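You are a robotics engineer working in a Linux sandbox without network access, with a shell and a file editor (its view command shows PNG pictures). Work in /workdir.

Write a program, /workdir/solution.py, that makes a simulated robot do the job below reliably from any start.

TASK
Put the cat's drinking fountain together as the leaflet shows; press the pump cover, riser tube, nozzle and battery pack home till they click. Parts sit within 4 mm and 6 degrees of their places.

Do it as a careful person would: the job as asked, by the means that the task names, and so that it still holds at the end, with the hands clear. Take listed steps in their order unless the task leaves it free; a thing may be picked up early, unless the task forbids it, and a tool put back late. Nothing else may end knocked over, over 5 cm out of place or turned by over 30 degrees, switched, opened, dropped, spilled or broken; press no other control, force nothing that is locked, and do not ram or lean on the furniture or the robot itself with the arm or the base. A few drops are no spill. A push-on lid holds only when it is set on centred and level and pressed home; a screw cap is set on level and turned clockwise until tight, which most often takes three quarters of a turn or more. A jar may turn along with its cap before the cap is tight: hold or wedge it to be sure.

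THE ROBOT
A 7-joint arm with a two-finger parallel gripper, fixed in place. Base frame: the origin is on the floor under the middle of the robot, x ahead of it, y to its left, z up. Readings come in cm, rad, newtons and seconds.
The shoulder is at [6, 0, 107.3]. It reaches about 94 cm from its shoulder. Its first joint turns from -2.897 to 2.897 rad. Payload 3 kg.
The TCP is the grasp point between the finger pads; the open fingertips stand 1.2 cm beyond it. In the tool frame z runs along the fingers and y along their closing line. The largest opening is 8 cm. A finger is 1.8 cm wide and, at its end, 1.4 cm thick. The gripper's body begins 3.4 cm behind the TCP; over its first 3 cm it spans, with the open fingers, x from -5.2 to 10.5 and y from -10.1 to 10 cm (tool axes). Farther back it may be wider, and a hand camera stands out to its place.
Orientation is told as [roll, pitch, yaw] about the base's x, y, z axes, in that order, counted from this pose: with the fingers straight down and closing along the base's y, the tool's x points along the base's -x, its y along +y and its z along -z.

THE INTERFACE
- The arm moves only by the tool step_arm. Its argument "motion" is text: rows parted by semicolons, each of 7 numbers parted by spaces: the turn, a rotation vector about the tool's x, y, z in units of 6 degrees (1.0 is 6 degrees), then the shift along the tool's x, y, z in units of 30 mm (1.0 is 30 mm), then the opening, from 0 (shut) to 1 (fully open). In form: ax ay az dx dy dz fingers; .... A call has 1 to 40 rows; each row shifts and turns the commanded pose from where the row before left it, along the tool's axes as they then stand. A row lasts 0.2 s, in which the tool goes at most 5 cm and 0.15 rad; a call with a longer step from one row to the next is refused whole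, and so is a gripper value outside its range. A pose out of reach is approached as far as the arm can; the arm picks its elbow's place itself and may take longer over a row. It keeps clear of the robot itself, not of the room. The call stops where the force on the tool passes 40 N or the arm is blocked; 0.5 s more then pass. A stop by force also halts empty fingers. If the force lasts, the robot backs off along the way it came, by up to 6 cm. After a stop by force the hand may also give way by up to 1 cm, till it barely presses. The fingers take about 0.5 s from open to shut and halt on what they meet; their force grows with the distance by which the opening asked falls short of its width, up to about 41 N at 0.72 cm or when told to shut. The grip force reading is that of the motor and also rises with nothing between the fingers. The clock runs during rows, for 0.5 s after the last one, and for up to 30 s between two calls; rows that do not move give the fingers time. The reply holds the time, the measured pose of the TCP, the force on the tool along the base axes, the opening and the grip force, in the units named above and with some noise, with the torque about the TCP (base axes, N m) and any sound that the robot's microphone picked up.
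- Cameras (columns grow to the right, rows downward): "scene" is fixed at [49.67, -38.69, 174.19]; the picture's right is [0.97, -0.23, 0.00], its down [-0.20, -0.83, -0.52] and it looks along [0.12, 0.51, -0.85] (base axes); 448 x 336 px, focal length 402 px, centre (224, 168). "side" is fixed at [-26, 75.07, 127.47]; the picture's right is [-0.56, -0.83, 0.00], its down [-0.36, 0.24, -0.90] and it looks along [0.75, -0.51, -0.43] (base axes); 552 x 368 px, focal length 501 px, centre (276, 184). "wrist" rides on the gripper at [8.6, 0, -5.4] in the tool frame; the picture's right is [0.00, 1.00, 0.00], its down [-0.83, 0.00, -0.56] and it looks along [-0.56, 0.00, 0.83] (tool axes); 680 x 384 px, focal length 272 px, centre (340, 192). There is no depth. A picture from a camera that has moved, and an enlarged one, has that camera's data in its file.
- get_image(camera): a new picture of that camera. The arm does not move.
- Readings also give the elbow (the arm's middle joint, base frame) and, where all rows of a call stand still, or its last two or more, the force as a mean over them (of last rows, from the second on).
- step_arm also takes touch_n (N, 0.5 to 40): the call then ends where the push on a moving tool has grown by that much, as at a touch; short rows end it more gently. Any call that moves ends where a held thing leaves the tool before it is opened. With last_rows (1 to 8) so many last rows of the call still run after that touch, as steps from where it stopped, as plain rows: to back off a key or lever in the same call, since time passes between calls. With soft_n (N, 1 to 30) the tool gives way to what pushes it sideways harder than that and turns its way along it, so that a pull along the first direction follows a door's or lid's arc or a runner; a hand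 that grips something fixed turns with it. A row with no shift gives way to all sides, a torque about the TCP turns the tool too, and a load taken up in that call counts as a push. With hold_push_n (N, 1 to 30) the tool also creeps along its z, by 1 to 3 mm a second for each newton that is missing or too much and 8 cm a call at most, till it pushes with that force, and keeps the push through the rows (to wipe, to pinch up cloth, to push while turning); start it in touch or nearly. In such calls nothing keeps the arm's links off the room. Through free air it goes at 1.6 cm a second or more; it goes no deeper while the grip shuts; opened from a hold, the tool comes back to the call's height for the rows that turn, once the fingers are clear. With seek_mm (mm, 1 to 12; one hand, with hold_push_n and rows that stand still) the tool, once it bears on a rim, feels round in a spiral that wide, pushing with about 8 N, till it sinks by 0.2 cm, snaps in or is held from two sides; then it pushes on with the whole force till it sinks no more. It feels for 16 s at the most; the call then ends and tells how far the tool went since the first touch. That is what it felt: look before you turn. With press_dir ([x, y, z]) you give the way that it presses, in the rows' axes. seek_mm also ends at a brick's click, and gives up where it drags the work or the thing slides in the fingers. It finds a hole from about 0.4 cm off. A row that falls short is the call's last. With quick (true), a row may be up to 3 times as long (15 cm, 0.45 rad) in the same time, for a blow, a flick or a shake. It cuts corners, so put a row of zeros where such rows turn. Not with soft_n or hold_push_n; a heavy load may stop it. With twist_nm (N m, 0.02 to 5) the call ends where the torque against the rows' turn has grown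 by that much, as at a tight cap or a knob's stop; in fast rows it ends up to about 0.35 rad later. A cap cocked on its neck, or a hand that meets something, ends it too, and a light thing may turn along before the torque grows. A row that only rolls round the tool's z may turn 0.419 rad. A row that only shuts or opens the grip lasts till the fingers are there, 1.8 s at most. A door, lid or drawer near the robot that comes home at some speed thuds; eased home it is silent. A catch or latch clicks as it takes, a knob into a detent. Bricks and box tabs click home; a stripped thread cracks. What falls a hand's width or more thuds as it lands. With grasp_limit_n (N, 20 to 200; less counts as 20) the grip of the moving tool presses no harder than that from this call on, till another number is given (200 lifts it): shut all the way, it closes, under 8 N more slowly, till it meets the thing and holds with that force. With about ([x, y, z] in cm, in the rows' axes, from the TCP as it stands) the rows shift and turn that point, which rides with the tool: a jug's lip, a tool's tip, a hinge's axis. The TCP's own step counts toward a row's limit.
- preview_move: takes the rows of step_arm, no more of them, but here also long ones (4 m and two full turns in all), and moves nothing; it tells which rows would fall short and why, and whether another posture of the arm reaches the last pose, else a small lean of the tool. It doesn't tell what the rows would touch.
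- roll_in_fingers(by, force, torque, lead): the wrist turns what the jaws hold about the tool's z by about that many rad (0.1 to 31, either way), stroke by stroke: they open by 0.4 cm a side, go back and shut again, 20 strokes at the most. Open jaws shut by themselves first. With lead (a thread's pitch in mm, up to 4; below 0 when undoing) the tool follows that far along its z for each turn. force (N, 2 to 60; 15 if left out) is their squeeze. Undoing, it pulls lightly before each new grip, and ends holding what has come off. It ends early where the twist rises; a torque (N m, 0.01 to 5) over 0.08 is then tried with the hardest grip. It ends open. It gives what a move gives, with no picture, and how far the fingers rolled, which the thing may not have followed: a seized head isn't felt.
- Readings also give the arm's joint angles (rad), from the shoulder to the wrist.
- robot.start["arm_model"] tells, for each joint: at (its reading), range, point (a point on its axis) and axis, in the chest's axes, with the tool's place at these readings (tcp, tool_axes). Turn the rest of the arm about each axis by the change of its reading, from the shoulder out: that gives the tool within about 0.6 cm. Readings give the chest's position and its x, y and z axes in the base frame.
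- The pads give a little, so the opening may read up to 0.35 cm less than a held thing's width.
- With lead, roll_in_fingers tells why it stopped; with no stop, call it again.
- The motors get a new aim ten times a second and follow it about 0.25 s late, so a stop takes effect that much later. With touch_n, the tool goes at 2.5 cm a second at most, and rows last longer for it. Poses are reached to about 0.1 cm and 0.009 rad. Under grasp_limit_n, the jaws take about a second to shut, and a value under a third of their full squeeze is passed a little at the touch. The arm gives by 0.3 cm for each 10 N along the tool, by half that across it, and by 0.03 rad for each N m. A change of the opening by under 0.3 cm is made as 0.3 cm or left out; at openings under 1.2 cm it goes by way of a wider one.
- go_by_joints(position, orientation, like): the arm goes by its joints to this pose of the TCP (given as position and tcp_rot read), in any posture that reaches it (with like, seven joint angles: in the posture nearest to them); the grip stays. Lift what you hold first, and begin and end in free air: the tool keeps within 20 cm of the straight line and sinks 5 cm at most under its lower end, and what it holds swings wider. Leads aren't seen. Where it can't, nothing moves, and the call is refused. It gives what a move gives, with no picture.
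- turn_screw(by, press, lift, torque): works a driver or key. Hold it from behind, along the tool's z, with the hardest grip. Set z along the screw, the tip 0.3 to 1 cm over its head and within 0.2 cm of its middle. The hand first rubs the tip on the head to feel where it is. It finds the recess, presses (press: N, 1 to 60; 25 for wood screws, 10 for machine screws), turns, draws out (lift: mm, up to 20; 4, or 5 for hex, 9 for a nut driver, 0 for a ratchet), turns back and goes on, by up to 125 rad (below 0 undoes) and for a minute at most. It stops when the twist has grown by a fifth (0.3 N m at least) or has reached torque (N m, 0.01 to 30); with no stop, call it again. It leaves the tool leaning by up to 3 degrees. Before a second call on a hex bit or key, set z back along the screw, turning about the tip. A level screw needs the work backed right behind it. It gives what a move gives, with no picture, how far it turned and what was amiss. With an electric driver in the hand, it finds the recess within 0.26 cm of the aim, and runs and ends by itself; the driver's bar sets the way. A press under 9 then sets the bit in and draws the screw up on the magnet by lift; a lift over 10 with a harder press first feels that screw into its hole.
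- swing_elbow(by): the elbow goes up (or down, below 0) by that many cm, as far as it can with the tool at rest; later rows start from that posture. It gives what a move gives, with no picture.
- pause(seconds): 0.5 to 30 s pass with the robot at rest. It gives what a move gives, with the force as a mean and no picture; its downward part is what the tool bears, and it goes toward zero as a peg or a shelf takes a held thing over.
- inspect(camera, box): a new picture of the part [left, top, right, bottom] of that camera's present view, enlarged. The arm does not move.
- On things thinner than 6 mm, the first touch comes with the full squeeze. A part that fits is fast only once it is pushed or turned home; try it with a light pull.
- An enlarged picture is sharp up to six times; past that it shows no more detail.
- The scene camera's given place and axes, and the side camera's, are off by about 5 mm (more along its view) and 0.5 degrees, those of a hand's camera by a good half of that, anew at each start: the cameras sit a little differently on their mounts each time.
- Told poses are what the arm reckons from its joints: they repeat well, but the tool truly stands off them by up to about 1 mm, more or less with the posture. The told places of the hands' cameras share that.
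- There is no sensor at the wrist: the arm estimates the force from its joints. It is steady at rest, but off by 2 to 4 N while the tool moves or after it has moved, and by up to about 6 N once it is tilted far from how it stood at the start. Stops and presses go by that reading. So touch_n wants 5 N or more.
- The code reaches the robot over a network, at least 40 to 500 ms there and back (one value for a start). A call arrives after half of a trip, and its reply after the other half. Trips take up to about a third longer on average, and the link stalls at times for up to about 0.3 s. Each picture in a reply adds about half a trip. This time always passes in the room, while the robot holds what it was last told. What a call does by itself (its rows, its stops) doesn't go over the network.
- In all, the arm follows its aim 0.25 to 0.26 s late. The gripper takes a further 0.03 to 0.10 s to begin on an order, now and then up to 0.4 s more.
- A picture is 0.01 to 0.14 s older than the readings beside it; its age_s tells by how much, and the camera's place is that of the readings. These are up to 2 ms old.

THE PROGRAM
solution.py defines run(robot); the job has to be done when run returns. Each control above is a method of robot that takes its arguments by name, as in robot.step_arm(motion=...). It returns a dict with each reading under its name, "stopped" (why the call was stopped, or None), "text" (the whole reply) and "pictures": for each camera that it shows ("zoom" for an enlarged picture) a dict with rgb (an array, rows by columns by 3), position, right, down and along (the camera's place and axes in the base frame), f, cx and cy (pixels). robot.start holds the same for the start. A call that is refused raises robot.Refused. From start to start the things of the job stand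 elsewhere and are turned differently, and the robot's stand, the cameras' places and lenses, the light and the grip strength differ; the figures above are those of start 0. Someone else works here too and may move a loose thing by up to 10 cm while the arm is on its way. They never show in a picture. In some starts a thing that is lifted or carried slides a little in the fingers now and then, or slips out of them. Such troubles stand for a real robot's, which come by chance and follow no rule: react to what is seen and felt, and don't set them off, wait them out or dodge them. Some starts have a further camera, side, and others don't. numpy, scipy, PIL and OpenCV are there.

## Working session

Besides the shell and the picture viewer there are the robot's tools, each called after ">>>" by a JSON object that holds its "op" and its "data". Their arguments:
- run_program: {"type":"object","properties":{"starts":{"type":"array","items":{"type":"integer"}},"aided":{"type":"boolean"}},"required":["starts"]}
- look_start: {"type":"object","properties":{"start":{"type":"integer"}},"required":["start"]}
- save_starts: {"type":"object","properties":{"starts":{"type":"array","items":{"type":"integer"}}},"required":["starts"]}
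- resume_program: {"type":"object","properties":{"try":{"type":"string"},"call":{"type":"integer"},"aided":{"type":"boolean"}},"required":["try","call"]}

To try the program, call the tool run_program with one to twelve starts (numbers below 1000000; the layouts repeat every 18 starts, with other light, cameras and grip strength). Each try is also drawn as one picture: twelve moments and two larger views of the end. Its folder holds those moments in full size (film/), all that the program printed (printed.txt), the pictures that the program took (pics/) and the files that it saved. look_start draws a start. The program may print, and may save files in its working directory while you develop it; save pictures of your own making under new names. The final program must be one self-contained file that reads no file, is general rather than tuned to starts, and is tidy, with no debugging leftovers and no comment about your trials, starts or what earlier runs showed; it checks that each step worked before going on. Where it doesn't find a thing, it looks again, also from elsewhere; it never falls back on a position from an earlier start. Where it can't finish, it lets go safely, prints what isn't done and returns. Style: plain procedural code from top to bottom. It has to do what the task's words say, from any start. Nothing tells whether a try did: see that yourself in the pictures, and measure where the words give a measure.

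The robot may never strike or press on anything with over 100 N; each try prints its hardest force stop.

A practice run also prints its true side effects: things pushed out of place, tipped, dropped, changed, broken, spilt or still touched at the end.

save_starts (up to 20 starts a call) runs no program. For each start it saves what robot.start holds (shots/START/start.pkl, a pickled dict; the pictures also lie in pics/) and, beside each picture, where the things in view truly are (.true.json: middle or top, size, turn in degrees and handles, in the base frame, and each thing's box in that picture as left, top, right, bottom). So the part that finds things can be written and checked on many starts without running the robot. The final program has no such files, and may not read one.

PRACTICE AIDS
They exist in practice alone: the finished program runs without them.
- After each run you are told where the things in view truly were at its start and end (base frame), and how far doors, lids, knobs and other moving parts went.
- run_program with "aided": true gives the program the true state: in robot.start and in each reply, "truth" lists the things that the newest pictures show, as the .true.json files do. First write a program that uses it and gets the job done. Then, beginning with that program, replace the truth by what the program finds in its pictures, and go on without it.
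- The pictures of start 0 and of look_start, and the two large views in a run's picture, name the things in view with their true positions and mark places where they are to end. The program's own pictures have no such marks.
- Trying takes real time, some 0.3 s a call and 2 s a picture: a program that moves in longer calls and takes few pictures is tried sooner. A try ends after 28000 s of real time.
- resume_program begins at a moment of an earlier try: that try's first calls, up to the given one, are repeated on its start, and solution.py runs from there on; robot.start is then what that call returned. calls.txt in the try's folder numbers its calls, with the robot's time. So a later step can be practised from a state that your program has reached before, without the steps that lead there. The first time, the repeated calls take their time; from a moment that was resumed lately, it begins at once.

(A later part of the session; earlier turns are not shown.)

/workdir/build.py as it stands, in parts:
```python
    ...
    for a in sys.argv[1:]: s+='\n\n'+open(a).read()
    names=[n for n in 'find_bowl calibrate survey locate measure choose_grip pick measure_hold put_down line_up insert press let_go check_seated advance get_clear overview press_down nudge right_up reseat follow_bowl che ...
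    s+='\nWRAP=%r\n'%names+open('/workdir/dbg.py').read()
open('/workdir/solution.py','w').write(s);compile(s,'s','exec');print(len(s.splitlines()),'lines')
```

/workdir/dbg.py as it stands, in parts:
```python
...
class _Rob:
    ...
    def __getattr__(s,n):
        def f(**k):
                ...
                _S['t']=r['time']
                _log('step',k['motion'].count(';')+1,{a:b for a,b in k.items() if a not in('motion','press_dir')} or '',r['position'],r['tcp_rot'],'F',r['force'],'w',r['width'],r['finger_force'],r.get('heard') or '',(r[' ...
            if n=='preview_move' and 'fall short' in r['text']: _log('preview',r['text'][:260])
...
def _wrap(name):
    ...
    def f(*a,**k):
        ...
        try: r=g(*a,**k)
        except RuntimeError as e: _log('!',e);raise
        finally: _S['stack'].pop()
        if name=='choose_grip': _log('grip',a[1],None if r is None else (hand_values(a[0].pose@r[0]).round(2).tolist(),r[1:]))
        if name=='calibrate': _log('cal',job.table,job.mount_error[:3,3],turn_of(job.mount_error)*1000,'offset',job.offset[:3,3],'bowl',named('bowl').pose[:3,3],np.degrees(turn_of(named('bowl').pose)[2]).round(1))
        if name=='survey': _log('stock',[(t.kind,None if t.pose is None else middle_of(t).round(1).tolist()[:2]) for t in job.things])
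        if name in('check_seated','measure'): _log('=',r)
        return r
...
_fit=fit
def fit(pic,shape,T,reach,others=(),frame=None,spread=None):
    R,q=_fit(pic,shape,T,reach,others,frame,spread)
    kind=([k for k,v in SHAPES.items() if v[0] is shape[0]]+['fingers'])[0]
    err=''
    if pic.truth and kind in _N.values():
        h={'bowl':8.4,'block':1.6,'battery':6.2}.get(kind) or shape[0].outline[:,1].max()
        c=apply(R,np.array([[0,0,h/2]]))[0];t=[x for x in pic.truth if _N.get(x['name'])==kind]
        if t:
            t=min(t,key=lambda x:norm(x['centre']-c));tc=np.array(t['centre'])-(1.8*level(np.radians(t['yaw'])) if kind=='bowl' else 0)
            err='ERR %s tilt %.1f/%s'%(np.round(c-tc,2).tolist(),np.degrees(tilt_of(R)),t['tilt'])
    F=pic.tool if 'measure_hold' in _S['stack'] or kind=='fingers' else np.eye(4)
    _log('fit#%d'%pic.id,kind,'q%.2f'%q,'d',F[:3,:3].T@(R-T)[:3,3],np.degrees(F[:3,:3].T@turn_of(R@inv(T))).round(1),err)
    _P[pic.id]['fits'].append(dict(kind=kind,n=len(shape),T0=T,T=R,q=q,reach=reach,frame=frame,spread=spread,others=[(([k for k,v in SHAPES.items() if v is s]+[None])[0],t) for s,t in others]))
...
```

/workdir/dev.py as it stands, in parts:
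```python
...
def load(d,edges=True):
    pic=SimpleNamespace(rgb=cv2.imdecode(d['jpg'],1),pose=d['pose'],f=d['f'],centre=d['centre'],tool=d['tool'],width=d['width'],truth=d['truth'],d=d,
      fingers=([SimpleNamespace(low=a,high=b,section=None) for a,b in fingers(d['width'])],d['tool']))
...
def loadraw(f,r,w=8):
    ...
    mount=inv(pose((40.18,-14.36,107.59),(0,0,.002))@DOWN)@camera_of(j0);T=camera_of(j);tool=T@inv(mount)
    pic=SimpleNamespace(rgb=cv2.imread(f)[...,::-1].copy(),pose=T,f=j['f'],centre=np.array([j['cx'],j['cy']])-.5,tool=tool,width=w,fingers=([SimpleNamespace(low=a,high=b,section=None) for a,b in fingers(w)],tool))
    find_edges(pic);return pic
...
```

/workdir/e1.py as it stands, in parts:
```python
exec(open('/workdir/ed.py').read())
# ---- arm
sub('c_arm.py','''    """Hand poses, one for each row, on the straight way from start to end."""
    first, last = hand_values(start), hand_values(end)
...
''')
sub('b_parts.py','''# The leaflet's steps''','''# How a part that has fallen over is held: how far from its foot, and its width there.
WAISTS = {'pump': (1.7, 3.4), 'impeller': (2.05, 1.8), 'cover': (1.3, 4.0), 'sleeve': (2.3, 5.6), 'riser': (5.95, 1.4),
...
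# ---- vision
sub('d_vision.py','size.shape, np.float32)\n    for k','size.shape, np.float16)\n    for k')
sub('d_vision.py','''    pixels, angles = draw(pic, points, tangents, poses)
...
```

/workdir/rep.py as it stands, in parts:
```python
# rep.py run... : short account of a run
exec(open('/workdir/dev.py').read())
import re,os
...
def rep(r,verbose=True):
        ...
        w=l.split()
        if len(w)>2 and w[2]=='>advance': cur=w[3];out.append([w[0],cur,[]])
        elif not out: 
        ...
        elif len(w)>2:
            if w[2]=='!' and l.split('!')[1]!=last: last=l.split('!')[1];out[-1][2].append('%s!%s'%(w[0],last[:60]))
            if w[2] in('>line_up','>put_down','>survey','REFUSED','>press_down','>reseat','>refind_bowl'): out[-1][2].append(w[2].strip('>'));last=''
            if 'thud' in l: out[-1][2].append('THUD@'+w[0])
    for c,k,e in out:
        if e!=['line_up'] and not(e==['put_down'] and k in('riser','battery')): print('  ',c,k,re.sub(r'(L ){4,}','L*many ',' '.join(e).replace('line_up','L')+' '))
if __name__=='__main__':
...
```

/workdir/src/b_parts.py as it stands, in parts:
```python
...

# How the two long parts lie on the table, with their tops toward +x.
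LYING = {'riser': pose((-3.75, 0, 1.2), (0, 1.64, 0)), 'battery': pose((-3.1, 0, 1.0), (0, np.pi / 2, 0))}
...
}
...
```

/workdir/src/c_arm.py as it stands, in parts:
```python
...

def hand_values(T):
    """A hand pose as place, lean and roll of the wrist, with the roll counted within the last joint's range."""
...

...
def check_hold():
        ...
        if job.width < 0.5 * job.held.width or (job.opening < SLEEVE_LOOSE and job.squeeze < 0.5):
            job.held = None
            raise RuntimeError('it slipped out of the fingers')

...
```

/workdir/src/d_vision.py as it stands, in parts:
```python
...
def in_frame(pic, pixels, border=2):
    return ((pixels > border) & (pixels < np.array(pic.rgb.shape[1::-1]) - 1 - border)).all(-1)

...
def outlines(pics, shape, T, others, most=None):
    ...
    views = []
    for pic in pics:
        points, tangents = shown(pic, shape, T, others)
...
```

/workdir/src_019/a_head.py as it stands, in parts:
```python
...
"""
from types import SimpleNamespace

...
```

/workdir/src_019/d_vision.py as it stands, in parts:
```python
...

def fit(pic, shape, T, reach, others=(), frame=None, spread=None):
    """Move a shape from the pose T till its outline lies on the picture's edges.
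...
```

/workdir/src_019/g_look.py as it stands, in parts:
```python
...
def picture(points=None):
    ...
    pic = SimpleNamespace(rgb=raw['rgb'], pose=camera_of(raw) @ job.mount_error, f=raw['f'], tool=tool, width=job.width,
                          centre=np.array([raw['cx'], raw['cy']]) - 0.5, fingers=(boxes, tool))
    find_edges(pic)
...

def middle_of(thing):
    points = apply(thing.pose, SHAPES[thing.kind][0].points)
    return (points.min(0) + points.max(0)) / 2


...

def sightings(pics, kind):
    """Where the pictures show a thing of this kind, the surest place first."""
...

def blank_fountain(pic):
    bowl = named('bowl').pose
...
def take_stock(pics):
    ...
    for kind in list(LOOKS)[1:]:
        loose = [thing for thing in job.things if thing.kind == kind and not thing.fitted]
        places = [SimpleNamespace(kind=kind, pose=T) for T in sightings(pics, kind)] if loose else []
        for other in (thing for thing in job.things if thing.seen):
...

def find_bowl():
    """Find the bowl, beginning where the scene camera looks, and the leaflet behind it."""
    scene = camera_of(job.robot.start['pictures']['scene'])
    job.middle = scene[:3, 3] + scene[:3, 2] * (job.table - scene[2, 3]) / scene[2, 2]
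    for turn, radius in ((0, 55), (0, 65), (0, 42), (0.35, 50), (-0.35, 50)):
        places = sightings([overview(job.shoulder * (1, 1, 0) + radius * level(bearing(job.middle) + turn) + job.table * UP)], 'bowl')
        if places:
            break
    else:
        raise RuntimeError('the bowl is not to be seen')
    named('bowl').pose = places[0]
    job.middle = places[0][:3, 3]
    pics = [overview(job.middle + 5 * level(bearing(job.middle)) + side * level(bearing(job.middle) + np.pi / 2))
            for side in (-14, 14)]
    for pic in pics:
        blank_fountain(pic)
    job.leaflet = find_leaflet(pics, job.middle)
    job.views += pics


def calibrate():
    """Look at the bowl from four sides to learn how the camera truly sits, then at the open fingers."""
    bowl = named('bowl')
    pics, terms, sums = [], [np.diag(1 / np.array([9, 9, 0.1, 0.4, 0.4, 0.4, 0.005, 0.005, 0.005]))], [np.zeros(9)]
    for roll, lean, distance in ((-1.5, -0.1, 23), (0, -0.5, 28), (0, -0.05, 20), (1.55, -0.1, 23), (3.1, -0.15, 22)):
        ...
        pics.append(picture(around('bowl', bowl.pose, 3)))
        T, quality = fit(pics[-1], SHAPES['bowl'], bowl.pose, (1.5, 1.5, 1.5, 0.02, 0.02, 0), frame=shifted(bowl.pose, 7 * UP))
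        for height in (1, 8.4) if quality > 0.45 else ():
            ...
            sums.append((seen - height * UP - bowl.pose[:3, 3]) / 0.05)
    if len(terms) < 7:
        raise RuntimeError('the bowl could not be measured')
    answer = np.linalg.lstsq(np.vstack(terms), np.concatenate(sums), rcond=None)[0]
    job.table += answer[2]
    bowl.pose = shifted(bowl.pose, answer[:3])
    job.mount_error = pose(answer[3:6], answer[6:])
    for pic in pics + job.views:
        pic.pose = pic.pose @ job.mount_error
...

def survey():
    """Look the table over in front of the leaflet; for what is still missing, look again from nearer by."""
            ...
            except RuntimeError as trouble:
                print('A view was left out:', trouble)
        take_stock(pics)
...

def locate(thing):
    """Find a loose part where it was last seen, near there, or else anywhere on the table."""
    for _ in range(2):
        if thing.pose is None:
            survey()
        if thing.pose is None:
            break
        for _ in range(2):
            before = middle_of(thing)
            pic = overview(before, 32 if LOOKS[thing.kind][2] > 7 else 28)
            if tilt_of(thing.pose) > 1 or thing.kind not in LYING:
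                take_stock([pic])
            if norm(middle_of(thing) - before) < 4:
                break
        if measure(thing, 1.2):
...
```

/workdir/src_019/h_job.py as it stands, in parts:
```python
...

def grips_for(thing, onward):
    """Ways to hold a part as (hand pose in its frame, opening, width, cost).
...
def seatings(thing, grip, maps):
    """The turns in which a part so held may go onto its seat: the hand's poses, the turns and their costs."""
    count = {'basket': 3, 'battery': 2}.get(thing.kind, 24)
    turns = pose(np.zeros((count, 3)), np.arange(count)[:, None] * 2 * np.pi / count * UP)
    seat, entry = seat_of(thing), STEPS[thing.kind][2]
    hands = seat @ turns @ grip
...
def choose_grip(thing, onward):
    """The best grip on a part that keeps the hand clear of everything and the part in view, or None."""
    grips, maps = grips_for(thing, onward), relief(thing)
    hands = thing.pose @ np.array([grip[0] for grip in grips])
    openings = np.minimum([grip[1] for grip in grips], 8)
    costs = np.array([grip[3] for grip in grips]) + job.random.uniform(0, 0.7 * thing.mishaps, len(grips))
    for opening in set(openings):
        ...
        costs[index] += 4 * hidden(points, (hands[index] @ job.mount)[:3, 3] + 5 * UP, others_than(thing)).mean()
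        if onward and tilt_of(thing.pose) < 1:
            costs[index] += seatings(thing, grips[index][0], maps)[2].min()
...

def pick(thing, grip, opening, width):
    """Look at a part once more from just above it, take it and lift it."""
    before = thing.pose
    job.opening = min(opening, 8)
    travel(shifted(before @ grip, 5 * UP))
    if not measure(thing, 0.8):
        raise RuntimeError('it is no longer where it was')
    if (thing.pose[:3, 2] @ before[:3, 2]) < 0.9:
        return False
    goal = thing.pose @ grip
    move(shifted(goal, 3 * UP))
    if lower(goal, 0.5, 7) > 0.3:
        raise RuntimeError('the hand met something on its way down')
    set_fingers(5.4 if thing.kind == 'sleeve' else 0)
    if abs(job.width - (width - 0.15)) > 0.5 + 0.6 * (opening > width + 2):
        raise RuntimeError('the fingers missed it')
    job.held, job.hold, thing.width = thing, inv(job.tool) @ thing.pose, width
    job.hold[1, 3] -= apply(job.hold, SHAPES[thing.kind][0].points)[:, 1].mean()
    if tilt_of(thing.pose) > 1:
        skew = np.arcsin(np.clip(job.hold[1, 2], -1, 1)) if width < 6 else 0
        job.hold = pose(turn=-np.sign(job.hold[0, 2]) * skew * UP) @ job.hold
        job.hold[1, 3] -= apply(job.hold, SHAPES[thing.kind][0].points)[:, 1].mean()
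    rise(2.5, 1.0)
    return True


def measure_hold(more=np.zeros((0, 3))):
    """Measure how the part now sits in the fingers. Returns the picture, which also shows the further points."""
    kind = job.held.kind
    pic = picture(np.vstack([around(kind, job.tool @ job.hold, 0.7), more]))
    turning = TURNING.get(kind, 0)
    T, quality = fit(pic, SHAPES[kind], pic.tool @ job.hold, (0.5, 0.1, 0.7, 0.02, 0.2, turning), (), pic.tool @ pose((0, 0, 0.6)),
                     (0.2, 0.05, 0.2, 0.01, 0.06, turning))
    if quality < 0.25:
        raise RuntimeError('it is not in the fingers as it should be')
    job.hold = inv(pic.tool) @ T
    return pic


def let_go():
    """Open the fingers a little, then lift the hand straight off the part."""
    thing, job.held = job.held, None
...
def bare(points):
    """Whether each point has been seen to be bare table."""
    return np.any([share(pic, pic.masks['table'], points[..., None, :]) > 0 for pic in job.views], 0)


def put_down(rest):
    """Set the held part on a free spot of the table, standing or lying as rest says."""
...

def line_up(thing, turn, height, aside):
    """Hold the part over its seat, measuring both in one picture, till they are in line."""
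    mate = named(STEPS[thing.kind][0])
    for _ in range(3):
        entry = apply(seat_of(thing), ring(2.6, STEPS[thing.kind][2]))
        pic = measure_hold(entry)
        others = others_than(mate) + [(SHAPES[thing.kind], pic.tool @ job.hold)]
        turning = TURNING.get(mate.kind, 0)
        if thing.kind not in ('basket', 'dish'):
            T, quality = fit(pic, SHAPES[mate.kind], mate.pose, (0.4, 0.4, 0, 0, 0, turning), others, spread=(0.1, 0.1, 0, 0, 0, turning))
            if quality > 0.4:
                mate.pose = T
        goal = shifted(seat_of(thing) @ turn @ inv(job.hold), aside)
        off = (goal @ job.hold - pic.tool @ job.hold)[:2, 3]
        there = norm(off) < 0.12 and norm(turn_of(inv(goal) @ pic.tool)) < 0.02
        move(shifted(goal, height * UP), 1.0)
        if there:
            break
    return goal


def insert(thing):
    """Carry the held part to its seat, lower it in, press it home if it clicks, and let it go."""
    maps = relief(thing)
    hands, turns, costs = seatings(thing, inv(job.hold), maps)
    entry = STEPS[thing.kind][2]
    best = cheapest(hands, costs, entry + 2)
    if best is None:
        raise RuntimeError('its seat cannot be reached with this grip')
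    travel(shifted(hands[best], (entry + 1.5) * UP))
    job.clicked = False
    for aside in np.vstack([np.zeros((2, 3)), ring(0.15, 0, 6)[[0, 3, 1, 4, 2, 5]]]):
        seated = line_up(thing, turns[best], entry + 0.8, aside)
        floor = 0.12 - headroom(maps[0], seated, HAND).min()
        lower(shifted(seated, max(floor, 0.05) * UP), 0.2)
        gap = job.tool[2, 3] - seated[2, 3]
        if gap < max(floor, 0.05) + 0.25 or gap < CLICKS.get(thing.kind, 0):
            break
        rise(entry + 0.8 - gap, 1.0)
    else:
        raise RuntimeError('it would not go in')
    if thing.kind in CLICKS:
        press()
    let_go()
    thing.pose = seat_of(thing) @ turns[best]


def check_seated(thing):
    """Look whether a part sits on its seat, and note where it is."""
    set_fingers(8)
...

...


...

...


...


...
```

```bash
cd /workdir; cat > e2.py <<'E'
exec(open('/workdir/ed.py').read())
import re
for f in ('g_look.py','h_job.py'):
    s=open('src/'+f).read();s=s.replace('fit(pic, ','fit([pic], ').replace('fit(pics[-1], ','fit(pics[-1:], ');open('src/'+f,'w').write(s)
sub('d_vision.py','np.array(pic.rgb.shape[1::-1]) - 1 - border','pic.size - 1 - border')
sub('g_look.py',"""centre=np.array([raw['cx'], raw['cy']]) - 0.5, fingers=(boxes, tool))""","""centre=np.array([raw['cx'], raw['cy']]) - 0.5, size=np.array(raw['rgb'].shape[1::-1]),
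                          fingers=(boxes, tool))""")
sub('c_arm.py','''            job.held = None
            raise''','''            job.held.pose, job.held = None, None
            raise''')
sub('c_arm.py','''def hand_values(T):''','''def on_table(radius, angle):
    return job.shoulder * (1, 1, 0) + radius * level(angle) + job.table * UP


def hand_values(T):''')
sub('g_look.py','''def middle_of(thing):
    points = apply(thing.pose, SHAPES[thing.kind][0].points)
    return (points.min(0) + points.max(0)) / 2
''','''def centre_of(kind):
    return (SHAPES[kind][0].low + SHAPES[kind][0].high) / 2


def middle_of(thing):
    return apply(thing.pose, centre_of(thing.kind)[None])[0]


def lowest(kind, poses):
    return apply(poses, SHAPES[kind][0].points[::2])[..., 2].min(-1)
''')
sub('g_look.py','''def sightings(pics, kind):''','''def views_of(point, distance, radius=None):
    """Pictures of a place from up to three sides, enlarged round it if a radius is given."""
    pics = []
    for rolls in ((-1.5, -1.0, -0.5), (0.0, 0.3, -0.3), (1.7, 1.1, 0.55)):
        try:
            look_at(point, distance, 0.0, rolls)
        except RuntimeError as trouble:
            print('A view was left out: %s.' % trouble)
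            continue
        pics.append(picture(None if radius is None else point + np.vstack([np.eye(3), -np.eye(3)]) * radius))
    if len(pics) < 2:
        raise RuntimeError('the place cannot be seen from two sides')
    return pics


def sightings(pics, kind):''')
fn('g_look.py','blank_fountain','''
def blank_leaflet(pic):
    if job.leaflet is not None:
        blank(pic, apply(job.leaflet, leaflet_points((-1.03, 1.03), (-0.01, 1))))


def blank_fountain(pic):
    blank(pic, apply(named('bowl').pose, np.vstack([ring(8.7, 0, 24), ring(8.8, 8.4, 24)])))
    if named('holder').pose is not None:
        blank(pic, apply(named('holder').pose, corners((-2, -3, 0), (2, 3, 3.9))))
    blank_leaflet(pic)
''')
sub('g_look.py','''        loose = [thing for thing in job.things if thing.kind == kind and not thing.fitted]
''','''        loose = [thing for thing in job.things if thing.kind == kind and not thing.fitted]
''')
fn('g_look.py','find_bowl','''
def find_bowl():
    """Find the bowl, beginning in the direction in which the scene camera sees the table."""
    for radius, turn in ((55, 0), (66, -0.25), (66, 0.25), (44, 0.3), (44, -0.3), (55, 0.6), (55, -0.6)):
        places = sightings([overview(on_table(radius, job.toward + turn))], 'bowl')
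        if places:
            named('bowl').pose, job.middle = places[0], places[0][:3, 3]
            return
    raise RuntimeError('the bowl is not to be seen')


def find_leaflet():
    """Find the leaflet, which stands at the back of the table, behind the parts."""
    toward = (job.toward + bearing(job.middle)) / 2
    for radius, turn, apart in ((69, 0, 0.19), (76, 0, 0.25), (69, 0.25, 0.15), (69, -0.25, 0.15)):
        pics = [overview(on_table(radius, toward + turn + side)) for side in (-apart, apart)]
        for pic in pics:
            blank_fountain(pic)
        T, score = leaflet_in(pics, on_table(77, toward + turn))
        if score > 0.8:
            job.leaflet = T
            return
    raise RuntimeError('the leaflet is not to be seen')
''')
sub('g_look.py','''    if len(terms) < 7:
        raise RuntimeError('the bowl could not be measured')
    answer = np.linalg.lstsq(np.vstack(terms), np.concatenate(sums), rcond=None)[0]
''','''    answer = np.linalg.lstsq(np.vstack(terms), np.concatenate(sums), rcond=None)[0]
    if len(terms) < 7 or (np.vstack(terms) @ answer - np.concatenate(sums)).std() > 3:
        raise RuntimeError('the bowl could not be measured')
''')
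sub('g_look.py','for pic in pics + job.views:','for pic in pics:')
sub('g_look.py','''def survey():''','''def check_bowl():
    """Look whether the bowl still stands where it did; if not, find it again, with all that is in it."""
    bowl = named('bowl')
    before = bowl.pose
    pic = overview(middle_of(bowl), 34)
    T, quality = fit([pic], SHAPES['bowl'], before, (0.8, 0.8, 0, 0, 0, 0), others_than(bowl))
    if quality > 0.35 and norm((T - before)[:3, 3]) < 0.25:
        return
    T = (sightings([pic], 'bowl') + [before])[0]
    pics = views_of(T[:3, 3] + 4 * UP, 24, 13)
    T, quality = fit(pics, SHAPES['bowl'][:1], T, (1.5, 1.5, 0, 0, 0, 0))
    if quality > 0.3 and norm((T - before)[:3, 3]) > 0.15:
        bowl.pose = T
        find_holder(pics)
        for thing in job.things:
            if thing.fitted and thing.kind in STEPS:
                thing.pose = bowl.pose @ inv(before) @ thing.pose


def survey():''')
sub('g_look.py',"print('A view was left out:', trouble)","print('A view was left out: %s.' % trouble)")
sub('g_look.py','''            break
    job.views += pics
''','''            break
    job.views += [SimpleNamespace(pose=pic.pose, f=pic.f, centre=pic.centre, size=pic.size, table=pic.masks['table'])
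                  for pic in pics]
''')
fn('g_look.py','measure','''
def measure(thing, reach, enough=0.3):
    """Measure a thing that rests as it is thought to, within reach cm. Returns whether it is there."""
    kind, others = thing.kind, others_than(thing)
    pic = picture(around(kind, thing.pose, reach))
    turning = TURNING.get(kind, 0.0 if tilt_of(thing.pose) < 0.15 else 0.2) if tilt_of(thing.pose) < FALLEN else 0.2
    guesses, pivot = [thing.pose], pose(middle_of(thing))
    if kind == 'riser' and tilt_of(thing.pose) > FALLEN:
        guesses.append(pivot @ pose(turn=np.pi * UP) @ inv(pivot) @ thing.pose)
    if kind == 'basket':
        rim = fit([pic], SHAPES[kind][:1], thing.pose, (reach, reach, 0, 0, 0, 0), others)[0]
        guesses = [turn_basket(pic, rim, ())]
    T, quality = max((fit([pic], SHAPES[kind], T, (reach, reach, 0, 0, 0, turning), others, pivot) for T in guesses),
                     key=lambda result: result[1])
    if quality > enough:
        thing.pose = T @ END_FOR_END if kind == 'battery' and patch_end(pic, T) < 0 else T
    return quality > enough


def confirm(thing):
    """Look for a part that rests in the usual way at or near its last place. Returns whether it is there."""
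    for _ in range(2):
        before = middle_of(thing)
        pic = overview(before, 32 if LOOKS[thing.kind][2] > 7 else 28)
        if tilt_of(thing.pose) > FALLEN or thing.kind not in LYING:
            take_stock([pic])
        if norm(middle_of(thing) - before) < 4:
            break
    return measure(thing, 1.2, 0.38)


def colour_peaks(pics, thing, near):
    """Up to three points round a place where the pictures agree that there is something of a part's colour."""
    colour, _, radius = LOOKS[thing.kind]
    grid = np.mgrid[-14:14:0.5, -14:14:0.5, 0.7:13:0.5].reshape(3, -1).T + (*near[:2], job.table)
    shares = []
    for pic in pics:
        pic.clear[:] = True
        blank_leaflet(pic)
        for other in job.things:
            confusing = not other.fitted and (LOOKS[other.kind][2] < 7 or thing.kind in ('impeller', 'riser'))
            if other is not thing and other.pose is not None and (confusing or other.kind in ('holder', 'filter')):
                blank(pic, around(other.kind, other.pose, 0.5))
        mask = pic.masks[colour] | pic.masks['black' if thing.kind == 'impeller' else colour]
        blurred = cv2.GaussianBlur(np.float32(mask & pic.clear), (0, 0), 0.5 * radius * pic.f / norm(pic.pose[:3, 3] - near))
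        pixels = project(pic, grid)
        shares.append(blurred[lookup(blurred, pixels)] * in_frame(pic, pixels))
    shares = np.sort(shares, axis=0)
    scores, peaks = shares[-1] * shares[-2] * (0.3 + shares[0]), []
    while len(peaks) < 3 and scores.max() > 0.012:
        peaks.append(grid[scores.argmax()])
        scores[norm(grid - peaks[-1], axis=1) < 2 + 1.5 * radius] = 0
    return peaks


def pose_in(pics, thing, point, reach):
    """The pose, however tilted, that best explains these pictures of a part with its middle near a point."""
    kind, others, centre = thing.kind, others_than(thing), centre_of(thing.kind)
    shape = SHAPES[kind][:1] if kind == 'basket' else SHAPES[kind]
    steepest = {'basket': 1.0, 'dish': 1.0, 'filter': 1.6, 'sleeve': 1.6, 'battery': 1.6}.get(kind, 3.2)
    shifts = np.random.default_rng(0).uniform(-reach, reach, (700, 3))
    blur = 0.17 * reach * pics[0].f / norm(pics[0].pose[:3, 3] - point)
    trials = []
    for tilt in np.arange(0, steepest, np.pi / 10):
        for yaw in np.linspace(0, 2 * np.pi, 20 if kind == 'battery' else int(1.5 + 19 * np.sin(tilt)), endpoint=False):
            for spin in {'impeller': (0, np.pi / 6), 'battery': (0, np.pi / 2)}.get(kind, (0,)):
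                T = pose(point, yaw * UP) @ pose(turn=(0, tilt, 0)) @ pose(-centre, spin * UP)
                poses = shifted(T, np.maximum(shifts, (-reach, -reach, job.table - lowest(kind, T))))
                scores = sum((match(*view, poses, blur) for view in outlines(pics, shape, T, others, 50)), np.zeros(len(poses)))
                trials.append((scores.max(), poses[scores.argmax()]))
    results, spin = [], 0.3 if kind in ('impeller', 'battery') else 0
    for _, T in trials[:1] + sorted(trials[1:], key=lambda trial: -trial[0])[:9]:
        for size in (0.4 * reach, 0.15):
            T, quality = fit(pics, shape, T, (size, size, size, 0.2, 0.2, spin), others, T @ pose(centre))
        count = sum(len(points) for _, points, _ in outlines(pics, shape, T, others))
        results.append((np.sqrt(count) * (quality - 0.2), T, quality))
    return max(results, key=lambda result: result[0])[1:]


def examine(thing, point, reach):
    """Look closely from three sides at what may be a part, and note how it lies. Returns whether it is that part."""
    kind, radius = thing.kind, LOOKS[thing.kind][2]
    pics = views_of(point, 19 + 1.2 * radius, 1.3 * radius + reach + 1)
    T, quality = pose_in(pics, thing, point, reach)
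    if quality < 0.36:
        return False
    if abs(lowest(kind, T) - job.table) < 0.35:
        T = pose(T[:3, 3], heading(T[:3, 0]) * UP) if tilt_of(T) < 0.12 else T
        T = shifted(T, (job.table - lowest(kind, T)) * UP)
    if kind == 'basket':
        T = turn_basket(pics[1], T, others_than(thing))
    thing.pose = T @ END_FOR_END if kind == 'battery' and sum(patch_end(pic, T) for pic in pics) < 0 else T
    return True


def hunt(thing, near):
    """Look for a part round a place, whether it stands, has fallen over or lies on something. Returns whether it is found."""
    pics = views_of(np.r_[near[:2], job.table + 2], 32)
    for pic in pics:
        find_colours(pic)
    thing.pose = None
    take_stock(pics)
    leads = [(middle_of(thing), 1.0)] if thing.seen else []
    if LOOKS[thing.kind][2] > 7:
        leads.append((np.r_[near[:2], job.table + 6], 6.0))
    else:
        leads += [(peak, 0.7 + 0.25 * LOOKS[thing.kind][2]) for peak in colour_peaks(pics, thing, near)]
    if any(examine(thing, point, reach) for point, reach in leads):
        return True
    thing.pose = None
    return False
''')
fn('g_look.py','locate','''
def locate(thing):
    """Find a loose part: where it was last seen, near there, by the bowl, or else anywhere on the table."""
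    if thing.pose is not None:
        thing.last_seen = middle_of(thing)
        if not thing.astray and confirm(thing):
            return True
    if thing.last_seen is not None and (hunt(thing, thing.last_seen) or hunt(thing, middle_of(named('bowl')))):
        return True
    survey()
    places = [] if thing.pose is None else [middle_of(thing)]
    places += list(apply(job.leaflet, np.array([(x, y, 0) for x in (-12, 12, -36, 36) for y in (-34, -12)])))
    return any(hunt(thing, place) for place in places if norm((place - job.shoulder)[:2]) < 90)
''')
sub('b_parts.py','''# How the two long parts''','''FALLEN = 0.75       # a part that tilts by more than this has to be stood up first

# How the two long parts''')

# ---- the job
fn('h_job.py','grips_for','''
def rest_for(kind, hold):
    """How a part so held can be set on the table with the hand clear of it: standing if it can be, else lying."""
    leans = np.arange(-1.5, 1.0, 0.02)
    hands = pose(np.zeros((len(leans), 3)), leans[:, None] * (0, -1, 0)) @ DOWN
    parts = hands @ hold
    floor, tilts = lowest(kind, parts), np.arccos(np.clip(parts[:, 2, 2], -1, 1))
    middles = apply(parts, centre_of(kind)[None])[:, 0]
    lying = middles[:, 2] - floor + 0.5 * tilts + 3 * np.maximum(tilts - 1.6, 0) + 0.05 * abs(leans)
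    costs = np.where(tilts < (0.13 if kind in ('impeller', 'riser', 'battery') else 0.35), tilts, 10 + lying)
    costs += 100 * np.maximum(floor + 0.55 - apply(hands, box_points(HAND_BOXES, 99))[..., 2].min(1), 0)
    costs += 100 * np.maximum(floor - 0.05 - apply(hands, box_points(fingers(2), 99))[..., 2].min(1), 0)
    best = costs.argmin()
    if tilts[best] < 0.04:
        return pose(turn=heading(parts[best, :3, 0]) * UP)
    return shifted(parts[best], -np.r_[middles[best, :2], floor[best]])


def grips_on_fallen(thing, onward):
    """Ways to hold a part that has fallen over: those that let it be turned upward, or those that only move it."""
    kind, T = thing.kind, thing.pose
    floor, length = lowest(kind, T), 2 * centre_of(kind)[2]
    waist, width = WAISTS[kind]
    upturned = tilt_of(T) > 2.6
    closing = T[:3, 1] if upturned else np.cross(UP, T[:3, 2])
    width = 2.0 if kind == 'battery' and abs(closing @ T[:3, 1]) < 0.7 else width
    if upturned:
        ways = [(length - waist, 0, 0, width)] if kind == 'battery' else [(waist, k * np.pi / 6, 0, width) for k in range(6)]
    elif onward:
        ways = [(waist, 0, 0, width)]
    else:
        ways = [(along, 0, skew, width) for along in (length / 2 + np.array([0, -1.5, 1.5]) if kind in LYING else [waist])
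                for skew in np.arange(-7, 8) * 0.15 if abs(skew) < (1.1 if kind == 'riser' else 0.35)]
        ways += [(length / 2, np.pi / 2, 0, length)] if kind == 'battery' else []
    grips = []
    for along, side, skew, across in ways:
        point = apply(T, along * UP[None])[0]
        for flip, lean, lift in product((0, np.pi), np.arange(-1.35, 0.9, 0.1) if onward else (0, -0.25, 0.25, -0.5, -0.7), (0, 0.4)):
            tip = max(floor + 0.14, point[2] + 0.3 - 0.9 * np.cos(lean) - 0.75 * abs(np.sin(lean))) + lift
            grip = inv(T) @ grip_at(tip, heading(closing) + np.pi / 2 + side + skew + flip, lean, point[:2])
            cost = 3 * lift + 3 * abs(skew) + (abs(lean - 0.25) if onward else 2 * abs(lean) + 0.3 * abs(along - length / 2))
            tilt = tilt_of(rest_for(kind, inv(grip))) if onward else 0
            if tilt < tilt_of(T) - 0.7:
                grips.append((grip, (across + 1.8 * abs(np.sin(skew))) / np.cos(skew) + 1.7, across, cost + 8 * tilt))
    return grips


def grips_for(thing, onward):
    """Ways to hold a part as (hand pose in its frame, opening, width, cost).

    Those that lead onward let a standing part be fitted and a fallen one be stood up; the others only move it.
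    """
    kind = thing.kind
    if tilt_of(thing.pose) > FALLEN and kind in WAISTS:
        return grips_on_fallen(thing, onward)
    tip, width = GRIPS[kind][0 if onward else 1]
    yaws = np.linspace(0, 2 * np.pi, {'battery': 2, 'riser': 12}.get(kind, 24), endpoint=False)
    leans = (0, 0.15, -0.15, 0.3, -0.3, 0.45, -0.45, -0.6, -0.75)
    if onward:
        leans = leans[:7] if kind in ('basket', 'filter', 'dish', 'flower') else leans[:5] if kind == 'battery' else (0,)
    return [(grip_at(tip, yaw, lean), width + 1.5, width, 4 * abs(lean) + 10 * abs(thing.pose[2, :3] @ level(yaw + np.pi / 2)))
            for yaw in yaws for lean in leans]
''')
sub('a_head.py','from types import','from itertools import product\nfrom types import')
sub('h_job.py','''    count = {'basket': 3, 'battery': 2}.get(thing.kind, 24)
    turns = pose(np.zeros((count, 3)), np.arange(count)[:, None] * 2 * np.pi / count * UP)
''','''    count, first = {'basket': (3, 0), 'battery': (2, 0), 'riser': (12, 0.5)}.get(thing.kind, (24, 0))
    turns = pose(np.zeros((count, 3)), (np.arange(count)[:, None] + first) * 2 * np.pi / count * UP)
''')
sub('h_job.py','''    """The turns in which a part so held may go onto its seat: the hand's poses, the turns and their costs."""''','''    """The turns in which a part so held may go onto its seat: the hand's poses, the turns and their costs.

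    The riser has twelve flats, which have to be in line with those in the basket's hub.
    """''')
sub('h_job.py','''    grips, maps = grips_for(thing, onward), relief(thing)
''','''    grips, maps = grips_for(thing, onward), relief(thing)
    if not grips:
        return None
''')
sub('h_job.py','if onward and tilt_of(thing.pose) < 1:','if onward and tilt_of(thing.pose) < FALLEN:')
fn('h_job.py','pick','''
def pick(thing, grip, opening, width):
    """Look at a part once more from just above it and take it. Returns False if it lies the other way round."""
    before = thing.pose
    job.opening = min(opening, 8)
    travel(shifted(before @ grip, 5 * UP))
    if not measure(thing, 0.8):
        raise RuntimeError('it is no longer where it was')
    if (thing.pose[:3, 2] @ before[:3, 2]) < 0.9:
        return False
    goal = thing.pose @ grip
    move(shifted(goal, 3 * UP))
    if lower(goal, 0.5, 7) > 0.3:
        raise RuntimeError('the hand met something on its way down')
    set_fingers(SLEEVE_LOOSE if thing.kind == 'sleeve' else 0)
    if abs(job.width - (width - 0.15)) > 0.5 + 0.6 * (opening > width + 2):
        raise RuntimeError('the fingers missed it')
    job.held, job.hold, thing.width = thing, inv(job.tool) @ thing.pose, width
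    if width < 6:
        swing = np.cross(job.hold[:3, 2], (0, 1, 0))
        job.hold = pose(turn=-np.arcsin(job.hold[1, 2]) * swing / norm(swing)) @ job.hold
    job.hold[1, 3] -= apply(job.hold, centre_of(thing.kind)[None])[0, 1]
    return True
''')
fn('h_job.py','measure_hold','''
def measure_hold(more=np.zeros((0, 3))):
    """Measure how the part now sits in the fingers. Returns the picture, which also shows the further points, or None."""
    kind = job.held.kind
    turning = TURNING.get(kind, 0) if abs(job.hold[2, 2]) > 0.85 else 0.1
    for wide in (1, 3):
        pic = picture(np.vstack([around(kind, job.tool @ job.hold, 0.7 * wide), more]))
        reach, spread = np.array([(0.5, 0.1, 0.7, 0.02, 0.2), (0.2, 0.05, 0.2, 0.01, 0.06)]) * wide
        T, quality = fit([pic], SHAPES[kind], pic.tool @ job.hold, (*reach, turning), (), pic.tool @ pose((0, 0, 0.6)),
                         (*spread, turning))
        if quality > 0.28:
            job.hold = inv(pic.tool) @ T
            return pic
    return None
''')
sub('h_job.py',"share(pic, pic.masks['table'], points[..., None, :]) > 0 for pic in job.views","share(view, view.table, points[..., None, :]) > 0 for view in job.views")
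fn('h_job.py','put_down','''
def put_down():
    """Set the held part on a free spot of the table, standing if the grip allows it."""
    thing = job.held
    maps, radius, rest = relief(thing), LOOKS[thing.kind][2], rest_for(thing.kind, job.hold)
    spots = np.array([on_table(r, job.toward + a) for r in np.arange(34, 68, 3.0) for a in np.arange(-1.5, 1.5, 3.5 / r)])
    rings = spots[:, None] + np.vstack([ring(r, 0, 16) for r in np.arange(0.5, radius + 3, 1.0)])
    free = (maps[1][lookup(maps[1], cells(rings))].max(1) == 0) & (bare(rings[:, -16:]).mean(1) > 0.9)
    spots = spots[free & (norm(spots - named('bowl').pose[:3, 3], axis=1) > 20)]
    spots = spots[np.argsort(norm(spots - job.tool[:3, 3], axis=1))]
    places = np.array([pose(spot, (bearing(spot) + turn) * UP) @ rest for spot in spots[::1 + len(spots) // 40]
                       for turn in np.arange(12) * np.pi / 6]).reshape(-1, 4, 4)
    if not len(places):
        raise RuntimeError('there is no free spot on the table')
    hands = places @ inv(job.hold)
    costs = risk(maps, hands, thing.width + 1.5) + 0.02 * norm(places[:, :3, 3] - job.tool[:3, 3], axis=1)
    for grip, opening, _, _ in sorted(grips_for(SimpleNamespace(kind=thing.kind, pose=rest), True), key=lambda g: g[3])[:1]:
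        costs += np.minimum(risk(maps, shifted(places @ grip, 0.5 * UP), opening), 10)
    facing = (hands[:, :2, 2] * level(heading((hands[:, :3, 3] - job.shoulder).T))[:, :2]).sum(1)
    costs += np.where(hands[:, 2, 2] > -0.6, 2 * (1 + facing), 0)
    best = cheapest(hands, costs, 4)
    if best is None:
        raise RuntimeError('no free spot on the table can be reached')
    travel(shifted(hands[best], 3 * UP), feeling=True)
    measured = measure_hold() is not None
    goal = places[best] @ inv(job.hold)
    lower(shifted(goal, 1.0 * UP), 0.5)
    lower(shifted(goal, (-0.25 if measured else -1.5) * UP), 0.15)
    let_go()
    thing.pose, thing.astray = places[best], not measured or tilt_of(rest) > 0
''')
fn('h_job.py','line_up','''
def line_up(thing, turn, height, aside):
    """Hold the part over its seat, measuring both in one picture, till they are in line."""
    mate = named(STEPS[thing.kind][0])
    for _ in range(3):
        pic = measure_hold(apply(seat_of(thing), ring(2.6, STEPS[thing.kind][2])))
        if pic is None or tilt_of(pic.tool @ job.hold) > 0.25:
            raise RuntimeError('it is not in the fingers as it should be')
        others = others_than(mate) + [(SHAPES[thing.kind], pic.tool @ job.hold)]
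        turning = TURNING.get(mate.kind, 0)
        if thing.kind not in ('basket', 'dish'):
            T, quality = fit([pic], SHAPES[mate.kind], mate.pose, (0.4, 0.4, 0, 0, 0, turning), others,
                             spread=(0.1, 0.1, 0, 0, 0, turning))
            if quality < 0.26:
                raise RuntimeError('its seat is not where it was')
            if quality > 0.4:
                mate.pose = T
        goal = shifted(seat_of(thing) @ turn @ inv(job.hold), aside)
        off = (goal @ job.hold - pic.tool @ job.hold)[:2, 3]
        there = norm(off) < 0.12 and norm(turn_of(inv(goal) @ pic.tool)) < 0.02
        move(shifted(goal, height * UP), 1.0)
        if there:
            break
    return goal


def work_down(seated):
    """Ease a part that has caught on the riser past the catch, rocking and twisting it under a firm push."""
    depth = 0.6
    for stroke in range(20):
        gap = job.tool[2, 3] - seated[2, 3]
        if gap < 0.3:
            break
        pressed = shifted(seated, max(gap - depth, 0.05) * UP)
        pivot = pose((pressed @ job.hold)[:3, 3] + UP)
        turns = (*0.04 * level(stroke + np.arange(5) * np.pi / 2), (-1) ** stroke * 0.5 * UP, 0 * UP)
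        way = [job.aim, pressed] + [pivot @ pose(turn=turn) @ inv(pivot) @ pressed for turn in turns]
        send([T for a, b in zip(way, way[1:]) for T in between(a, b, 0.3, 0.08)] + [pressed] * 2)
        check_hold()
        if job.force[2] < 7:
            lower(shifted(seated, 0.05 * UP), 0.2)
        elif job.force[2] < 25:
            depth += 0.15
    ease_off()


def bring_home(thing, seated):
    """Lower the held part onto its seat, feeling for the way in, and press it till it clicks if it is one that does.

    Returns False if it found no way in and has to be lifted again.
    """
    kind = thing.kind
    floor = max(0.12 - headroom(relief(thing)[0], seated, HAND).min(), 0.05)
    enough = seated[2, 3] + max(floor + 0.25, CLICKS.get(kind, 0))
    lower(shifted(seated, floor * UP), 0.2)
    if kind in ('basket', 'flower'):
        if job.tool[2, 3] > seated[2, 3] + STEPS[kind][2] - 0.25:
            return False
        work_down(seated)
        return True
    if job.tool[2, 3] > enough and floor < 0.1:
        push(10, seek_mm=3)
        ease_off()
    if job.tool[2, 3] > enough:
        return False
    if kind in CLICKS:
        for force in (12, 17, 22, 26, 30, 30):
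            if not job.clicked:
                push(force)
        ease_off()
    return True
''')
fn('h_job.py','insert','''
def insert(thing):
    """Carry the held part to its seat, bring it home and let it go."""
    hands, turns, costs = seatings(thing, inv(job.hold), relief(thing))
    entry = STEPS[thing.kind][2]
    best = cheapest(hands, costs, entry + 2)
    if best is None:
        raise RuntimeError('its seat cannot be reached with this grip')
    travel(shifted(hands[best], (entry + 1.5) * UP), feeling=True)
    job.clicked = False
    for aside in np.vstack([np.zeros((2, 3)), ring(0.15, 0, 6)[[0, 3, 1, 4, 2, 5]]]):
        seated = line_up(thing, turns[best], entry + 0.8, aside)
        if bring_home(thing, seated):
            let_go()
            thing.pose = seat_of(thing) @ turns[best]
            return
        rise(entry + 0.8 + seated[2, 3] - job.tool[2, 3], 1.0)
    raise RuntimeError('it would not go in')


def upright_on_seat(thing):
    """The pose on its seat that a part would have in its present turn."""
    return pose(seat_of(thing)[:3, 3], heading(thing.pose[:3, 0]) * UP)


def note_if_home(thing):
    """Count a part as fitted if it has been measured on its seat and, if it is one that clicks, has clicked."""
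    seat = upright_on_seat(thing)
    miss = thing.pose[:3, 3] - seat[:3, 3]
    if norm(miss[:2]) < 0.35 and abs(miss[2]) < 0.35 and tilt_of(thing.pose) < 0.09 and (job.clicked or thing.kind not in CLICKS):
        thing.pose, thing.fitted = shifted(seat, miss * (1, 1, 0)), True
    return thing.fitted
''')
fn('h_job.py','check_seated','''
def check_seated(thing):
    """Look whether the part that was just let go sits on its seat, and note exactly where."""
    set_fingers(8)
    pic = picture(around(thing.kind, thing.pose, 1.5))
    shape, others, turning = SHAPES[thing.kind], others_than(thing), TURNING.get(thing.kind, 0)
    thing.pose, quality = fit([pic], shape, thing.pose, (0.4, 0.4, 0.6, 0.1, 0.1, turning), others,
                              spread=(0.2, 0.2, 0.2, 0.03, 0.03, turning))
    if quality < 0.3 or not note_if_home(thing):
        raise RuntimeError('it does not seem to sit home')
    thing.pose = fit([pic], shape, thing.pose, (0.2, 0.2, 0, 0, 0, turning), others)[0]
''')
fn('h_job.py','advance','''
def advance(thing):
    """Bring a part that has been found one stage nearer to its seat: move it, stand it up, fit it or push it home."""
    miss = thing.pose[:3, 3] - seat_of(thing)[:3, 3]
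    entered = norm(miss[:2]) < 0.5 and miss[2] < STEPS[thing.kind][2] - 0.2 and tilt_of(thing.pose) < 0.2
    fallen = tilt_of(thing.pose) > FALLEN
    onward = choose_grip(thing, True)
    grip = onward or choose_grip(thing, False)
    if grip is None:
        raise RuntimeError('the hand cannot get at it')
    if not pick(thing, *grip):
        return
    if entered:
        seat = upright_on_seat(thing)
        bring_home(thing, seat @ inv(job.hold))
        let_go()
        thing.pose = seat
        check_seated(thing)
    elif onward and not fallen:
        rise(2.5, 1.0)
        insert(thing)
        check_seated(thing)
    else:
        rise(2.5, 1.0)
        rise(4)
        measure_hold()
        put_down()
''')
fn('h_job.py','get_clear','''
def put_aside():
    if job.held:
        set_fingers(SLEEVE_FIRM if job.held.kind == 'sleeve' else 0)
        rise(5, 1.5)
        put_down()


def set_down_here():
    if job.held:
        lower(shifted(job.aim, (job.table + 1.5 - job.aim[2, 3]) * UP), 0.4)
        let_go()


def draw_back():
    job.held = None
    set_fingers(job.width + 1)
    rise(5, 1.5)


def get_clear():
    """After a mishap: put down what the hand still holds, on a free spot or else right below, and lift the hand."""
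    for step in (put_aside, set_down_here, draw_back):
        try:
            step()
        except Exception as trouble:
            print('While getting clear: %s.' % trouble)
''')
fn('h_job.py','fit_part','''
def fit_part(thing):
    """Get one part onto its seat, trying afresh after a mishap. Returns whether it is fitted."""
    job.clicked, searches = False, 0
    for _ in range(14):
        try:
            job.opening = 8
            if not locate(thing):
                searches += 1
                raise RuntimeError('it is not to be found')
            thing.astray = False
            if not note_if_home(thing):
                advance(thing)
        except Exception as trouble:
            print('The %s: %s.' % (thing.kind, trouble))
            get_clear()
            thing.mishaps, thing.astray, job.opening = thing.mishaps + 1, True, 8
            check_bowl()
        if thing.fitted or searches == 2:
            break
    return thing.fitted
''')
sub('h_job.py','''    job.things = [SimpleNamespace(kind=kind, pose=None, fitted=kind in ('bowl', 'holder'), seen=False, mishaps=0)
                  for kind in kinds]
''','''    job.things = [SimpleNamespace(kind=kind, pose=None, last_seen=None, fitted=kind in ('bowl', 'holder'), seen=False,
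                                  astray=False, mishaps=0) for kind in kinds]
    scene = camera_of(robot.start['pictures']['scene'])
    job.middle = scene[:3, 3] + scene[:3, 2] * (job.table - scene[2, 3]) / scene[2, 2]
    job.toward = bearing(job.middle)


def get_bearings():
    """Find the bowl and the leaflet and calibrate the camera, starting over if that goes wrong."""
    for _ in range(3):
        try:
            find_bowl()
            if job.leaflet is None:
                find_leaflet()
            calibrate()
            return
        except RuntimeError as trouble:
            print('Looking again: %s.' % trouble)
    raise RuntimeError('the bowl and the leaflet could not be measured')
''')
sub('h_job.py','''        find_bowl()
        calibrate()
        survey()''','''        get_bearings()
        survey()''')
sub('h_job.py','''    except (RuntimeError, robot.Refused) as trouble:
        print('Stopped''','''    except Exception as trouble:
        print('Stopped''')
# ---- logging
sub('/workdir/dbg.py','''        except RuntimeError as e: _log('!',e);raise
''','''        except RuntimeError as e: _log('!',e);raise
        except Exception as e: _log('!BUG',_tb.format_exc()[-600:].replace('\\n','|'));print('BUG',repr(e));raise
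''')
sub('/workdir/dbg.py',"if name in('check_seated','measure'): _log('=',r)","if name in('measure','examine','hunt','bring_home'): _log('=',r)\n        if name=='leaflet_in': _log('leaflet',r[0][:3,3],np.degrees(heading(r[0][:3,1])).round(),r[1])\n        if name=='colour_peaks': _log('peaks',np.array(r))")
sub('/workdir/dbg.py','''def fit(pic,shape,T,reach,others=(),frame=None,spread=None):
    R,q=_fit(pic,shape,T,reach,others,frame,spread)
''','''def fit(pic,shape,T,reach,others=(),frame=None,spread=None):
    R,q=_fit(pic,shape,T,reach,others,frame,spread)
    if 'pose_in' in _S['stack']: return R,q
    return _report(pic[-1],shape,T,R,q,reach,others,frame,spread)
_pose_in=pose_in
def pose_in(pics,thing,point,reach):
    R,q=_pose_in(pics,thing,point,reach);_P[pics[0].id]['examine']=(thing.kind,[p.id for p in pics],point,reach)
    for p in pics: _report(p,SHAPES[thing.kind],pose(point-centre_of(thing.kind)),R,q,reach,(),None,None,p is not pics[-1])
    return R,q
def _report(pic,shape,T,R,q,reach,others,frame,spread,quiet=False):
''')
sub('/workdir/dbg.py',"    _log('fit#%d'%pic.id","    if not quiet: _log('fit#%d'%pic.id")
sub('/workdir/dbg.py',"(r['stopped'] or '')[:150])","(r['stopped'] or '')[:150],r['text'].replace('\\n','|')[:260] if 'seek_mm' in k else '')")
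sub('/workdir/build.py','press_down nudge right_up reseat follow_bowl check_bowl final_check tap_down','check_bowl find_leaflet leaflet_in hunt examine pose_in colour_peaks confirm work_down bring_home')
sub('/workdir/dev.py',"centre=d['centre'],tool","centre=d['centre'],size=np.array(cv2.imdecode(d['jpg'],1).shape[1::-1]),tool")
sub('/workdir/dev.py',"centre=np.array([j['cx'],j['cy']])-.5,tool","centre=np.array([j['cx'],j['cy']])-.5,size=np.array(cv2.imread(f).shape[1::-1]),tool")
sub('/workdir/rep.py',"'>press_down','>reseat','>refind_bowl'","'>work_down','>hunt','>examine'")
sub('/workdir/rep.py',"w[2]=='>advance'","w[2]=='>locate'")
sub('/workdir/rep.py',"if w[2]=='!' and","if 'seek_mm' in l: out[-1][2].append('seek')\n            if w[2][0]=='!' and")
sub('/workdir/rep.py',"if e!=['line_up'] and not","if e not in(['line_up'],['line_up','work_down']) and not")
E
python3 e2.py && python3 build.py; python3 -m pyflakes solution.py 2>&1 | head; cat > t9.py <<'E'
exec(open('/workdir/dev.py').read())
job.table=74;job.shoulder=np.array([6,0,107.3])
for kind in WAISTS:
  for tilt in {'impeller':(1.35,3.14),'riser':(1.64,),'cover':(1.57,2.5)}.get(kind,(1.57,3.14)):
    T=pose((50,0,0),(0,tilt,0));T=shifted(T,(74-lowest(kind,T))*UP);th=SimpleNamespace(kind=kind,pose=T);t=time.time()
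    g=grips_for(th,True);job.things=[];job.leaflet=None;maps=relief()
    if not g: print(kind,tilt,'none');continue
    c=np.array([x[3] for x in g])+risk(maps,T@np.array([x[0] for x in g]),g[0][1]);b=c.argmin();r=rest_for(kind,inv(g[b][0]))
    print(kind,tilt,len(g),np.isfinite(c).sum(),'cost %.1f'%c[b],hand_values(T@g[b][0]).round(2),'rest tilt %.2f'%tilt_of(r),'hand tilt %.2f z %.1f'%(np.pi-tilt_of(r@g[b][0]),(r@g[b][0])[2,3]),'%.1fs'%(time.time()-t))
E
python3 t9.py
```

```text
1680 lines
python3.13: No module named pyflakes
pump 1.57 47 34 cost 1.4 [51.86 -0.   76.26  0.    0.55 -0.    3.14] rest tilt 0.10 hand tilt 0.92 z 2.1 0.1s
pump 3.14 552 360 cost 14.4 [49.92 -0.14 75.56  0.48 -0.27  0.    1.05] rest tilt 1.67 hand tilt 0.92 z 2.0 0.7s
impeller 1.35 32 16 cost 0.4 [52.1  -0.   75.54  0.    0.35 -0.    3.14] rest tilt 0.00 hand tilt 1.00 z 2.3 0.1s
impeller 3.14 432 240 cost 18.0 [50.21 -0.   75.93  0.    0.75 -0.   -0.  ] rest tilt 1.97 hand tilt 0.42 z 1.5 0.7s
cover 1.57 40 29 cost 1.7 [51.46 -0.   76.56  0.    0.55 -0.    3.14] rest tilt 0.14 hand tilt 0.88 z 1.8 0.1s
cover 2.5 53 40 cost 12.9 [50.85 -0.   76.43  0.    0.25 -0.    3.14] rest tilt 1.57 hand tilt 0.68 z 2.4 0.1s
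sleeve 1.57 55 47 cost 0.6 [52.46 -0.   77.36  0.    0.55 -0.    3.14] rest tilt 0.00 hand tilt 1.02 z 2.5 0.1s
sleeve 3.14 552 360 cost 13.3 [49.89 -0.07 75.67  0.23 -0.39  0.    0.53] rest tilt 1.63 hand tilt 1.06 z 3.0 0.8s
riser 1.64 36 20 cost 0.3 [56.01 -0.   75.49  0.    0.25 -0.    3.14] rest tilt 0.00 hand tilt 1.39 z 6.0 0.1s
filter 1.57 52 41 cost 2.1 [51.06 -0.   76.76  0.    0.55 -0.    3.14] rest tilt 0.18 hand tilt 0.84 z 1.5 0.1s
filter 3.14 552 360 cost 13.9 [49.92 -0.14 75.56  0.48 -0.27  0.    1.05] rest tilt 1.61 hand tilt 0.98 z 2.4 0.8s
flower 1.57 53 45 cost 1.2 [51.49 -0.   77.22  0.    0.95 -0.   -0.  ] rest tilt 0.00 hand tilt 0.62 z 1.5 0.1s
flower 3.14 552 360 cost 13.3 [49.89 -0.07 75.55  0.23 -0.39  0.    0.53] rest tilt 1.63 hand tilt 1.06 z 3.0 0.8s
nozzle 1.57 48 32 cost 3.2 [50.93 -0.   75.67  0.    0.45 -0.    3.14] rest tilt 0.34 hand tilt 0.78 z 1.4 0.1s
nozzle 3.14 438 252 cost 19.4 [50.18 -0.   75.55  0.    0.65 -0.   -0.  ] rest tilt 2.31 hand tilt 0.18 z 1.3 0.6s
battery 1.57 38 22 cost 0.3 [55.37 -0.   75.59  0.    0.25 -0.    3.14] rest tilt 0.00 hand tilt 1.32 z 5.4 0.1s
battery 3.14 92 92 cost 13.9 [50.21 -0.   79.82  0.    0.75 -0.    3.14] rest tilt 1.63 hand tilt 0.76 z 1.5 0.1s
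```

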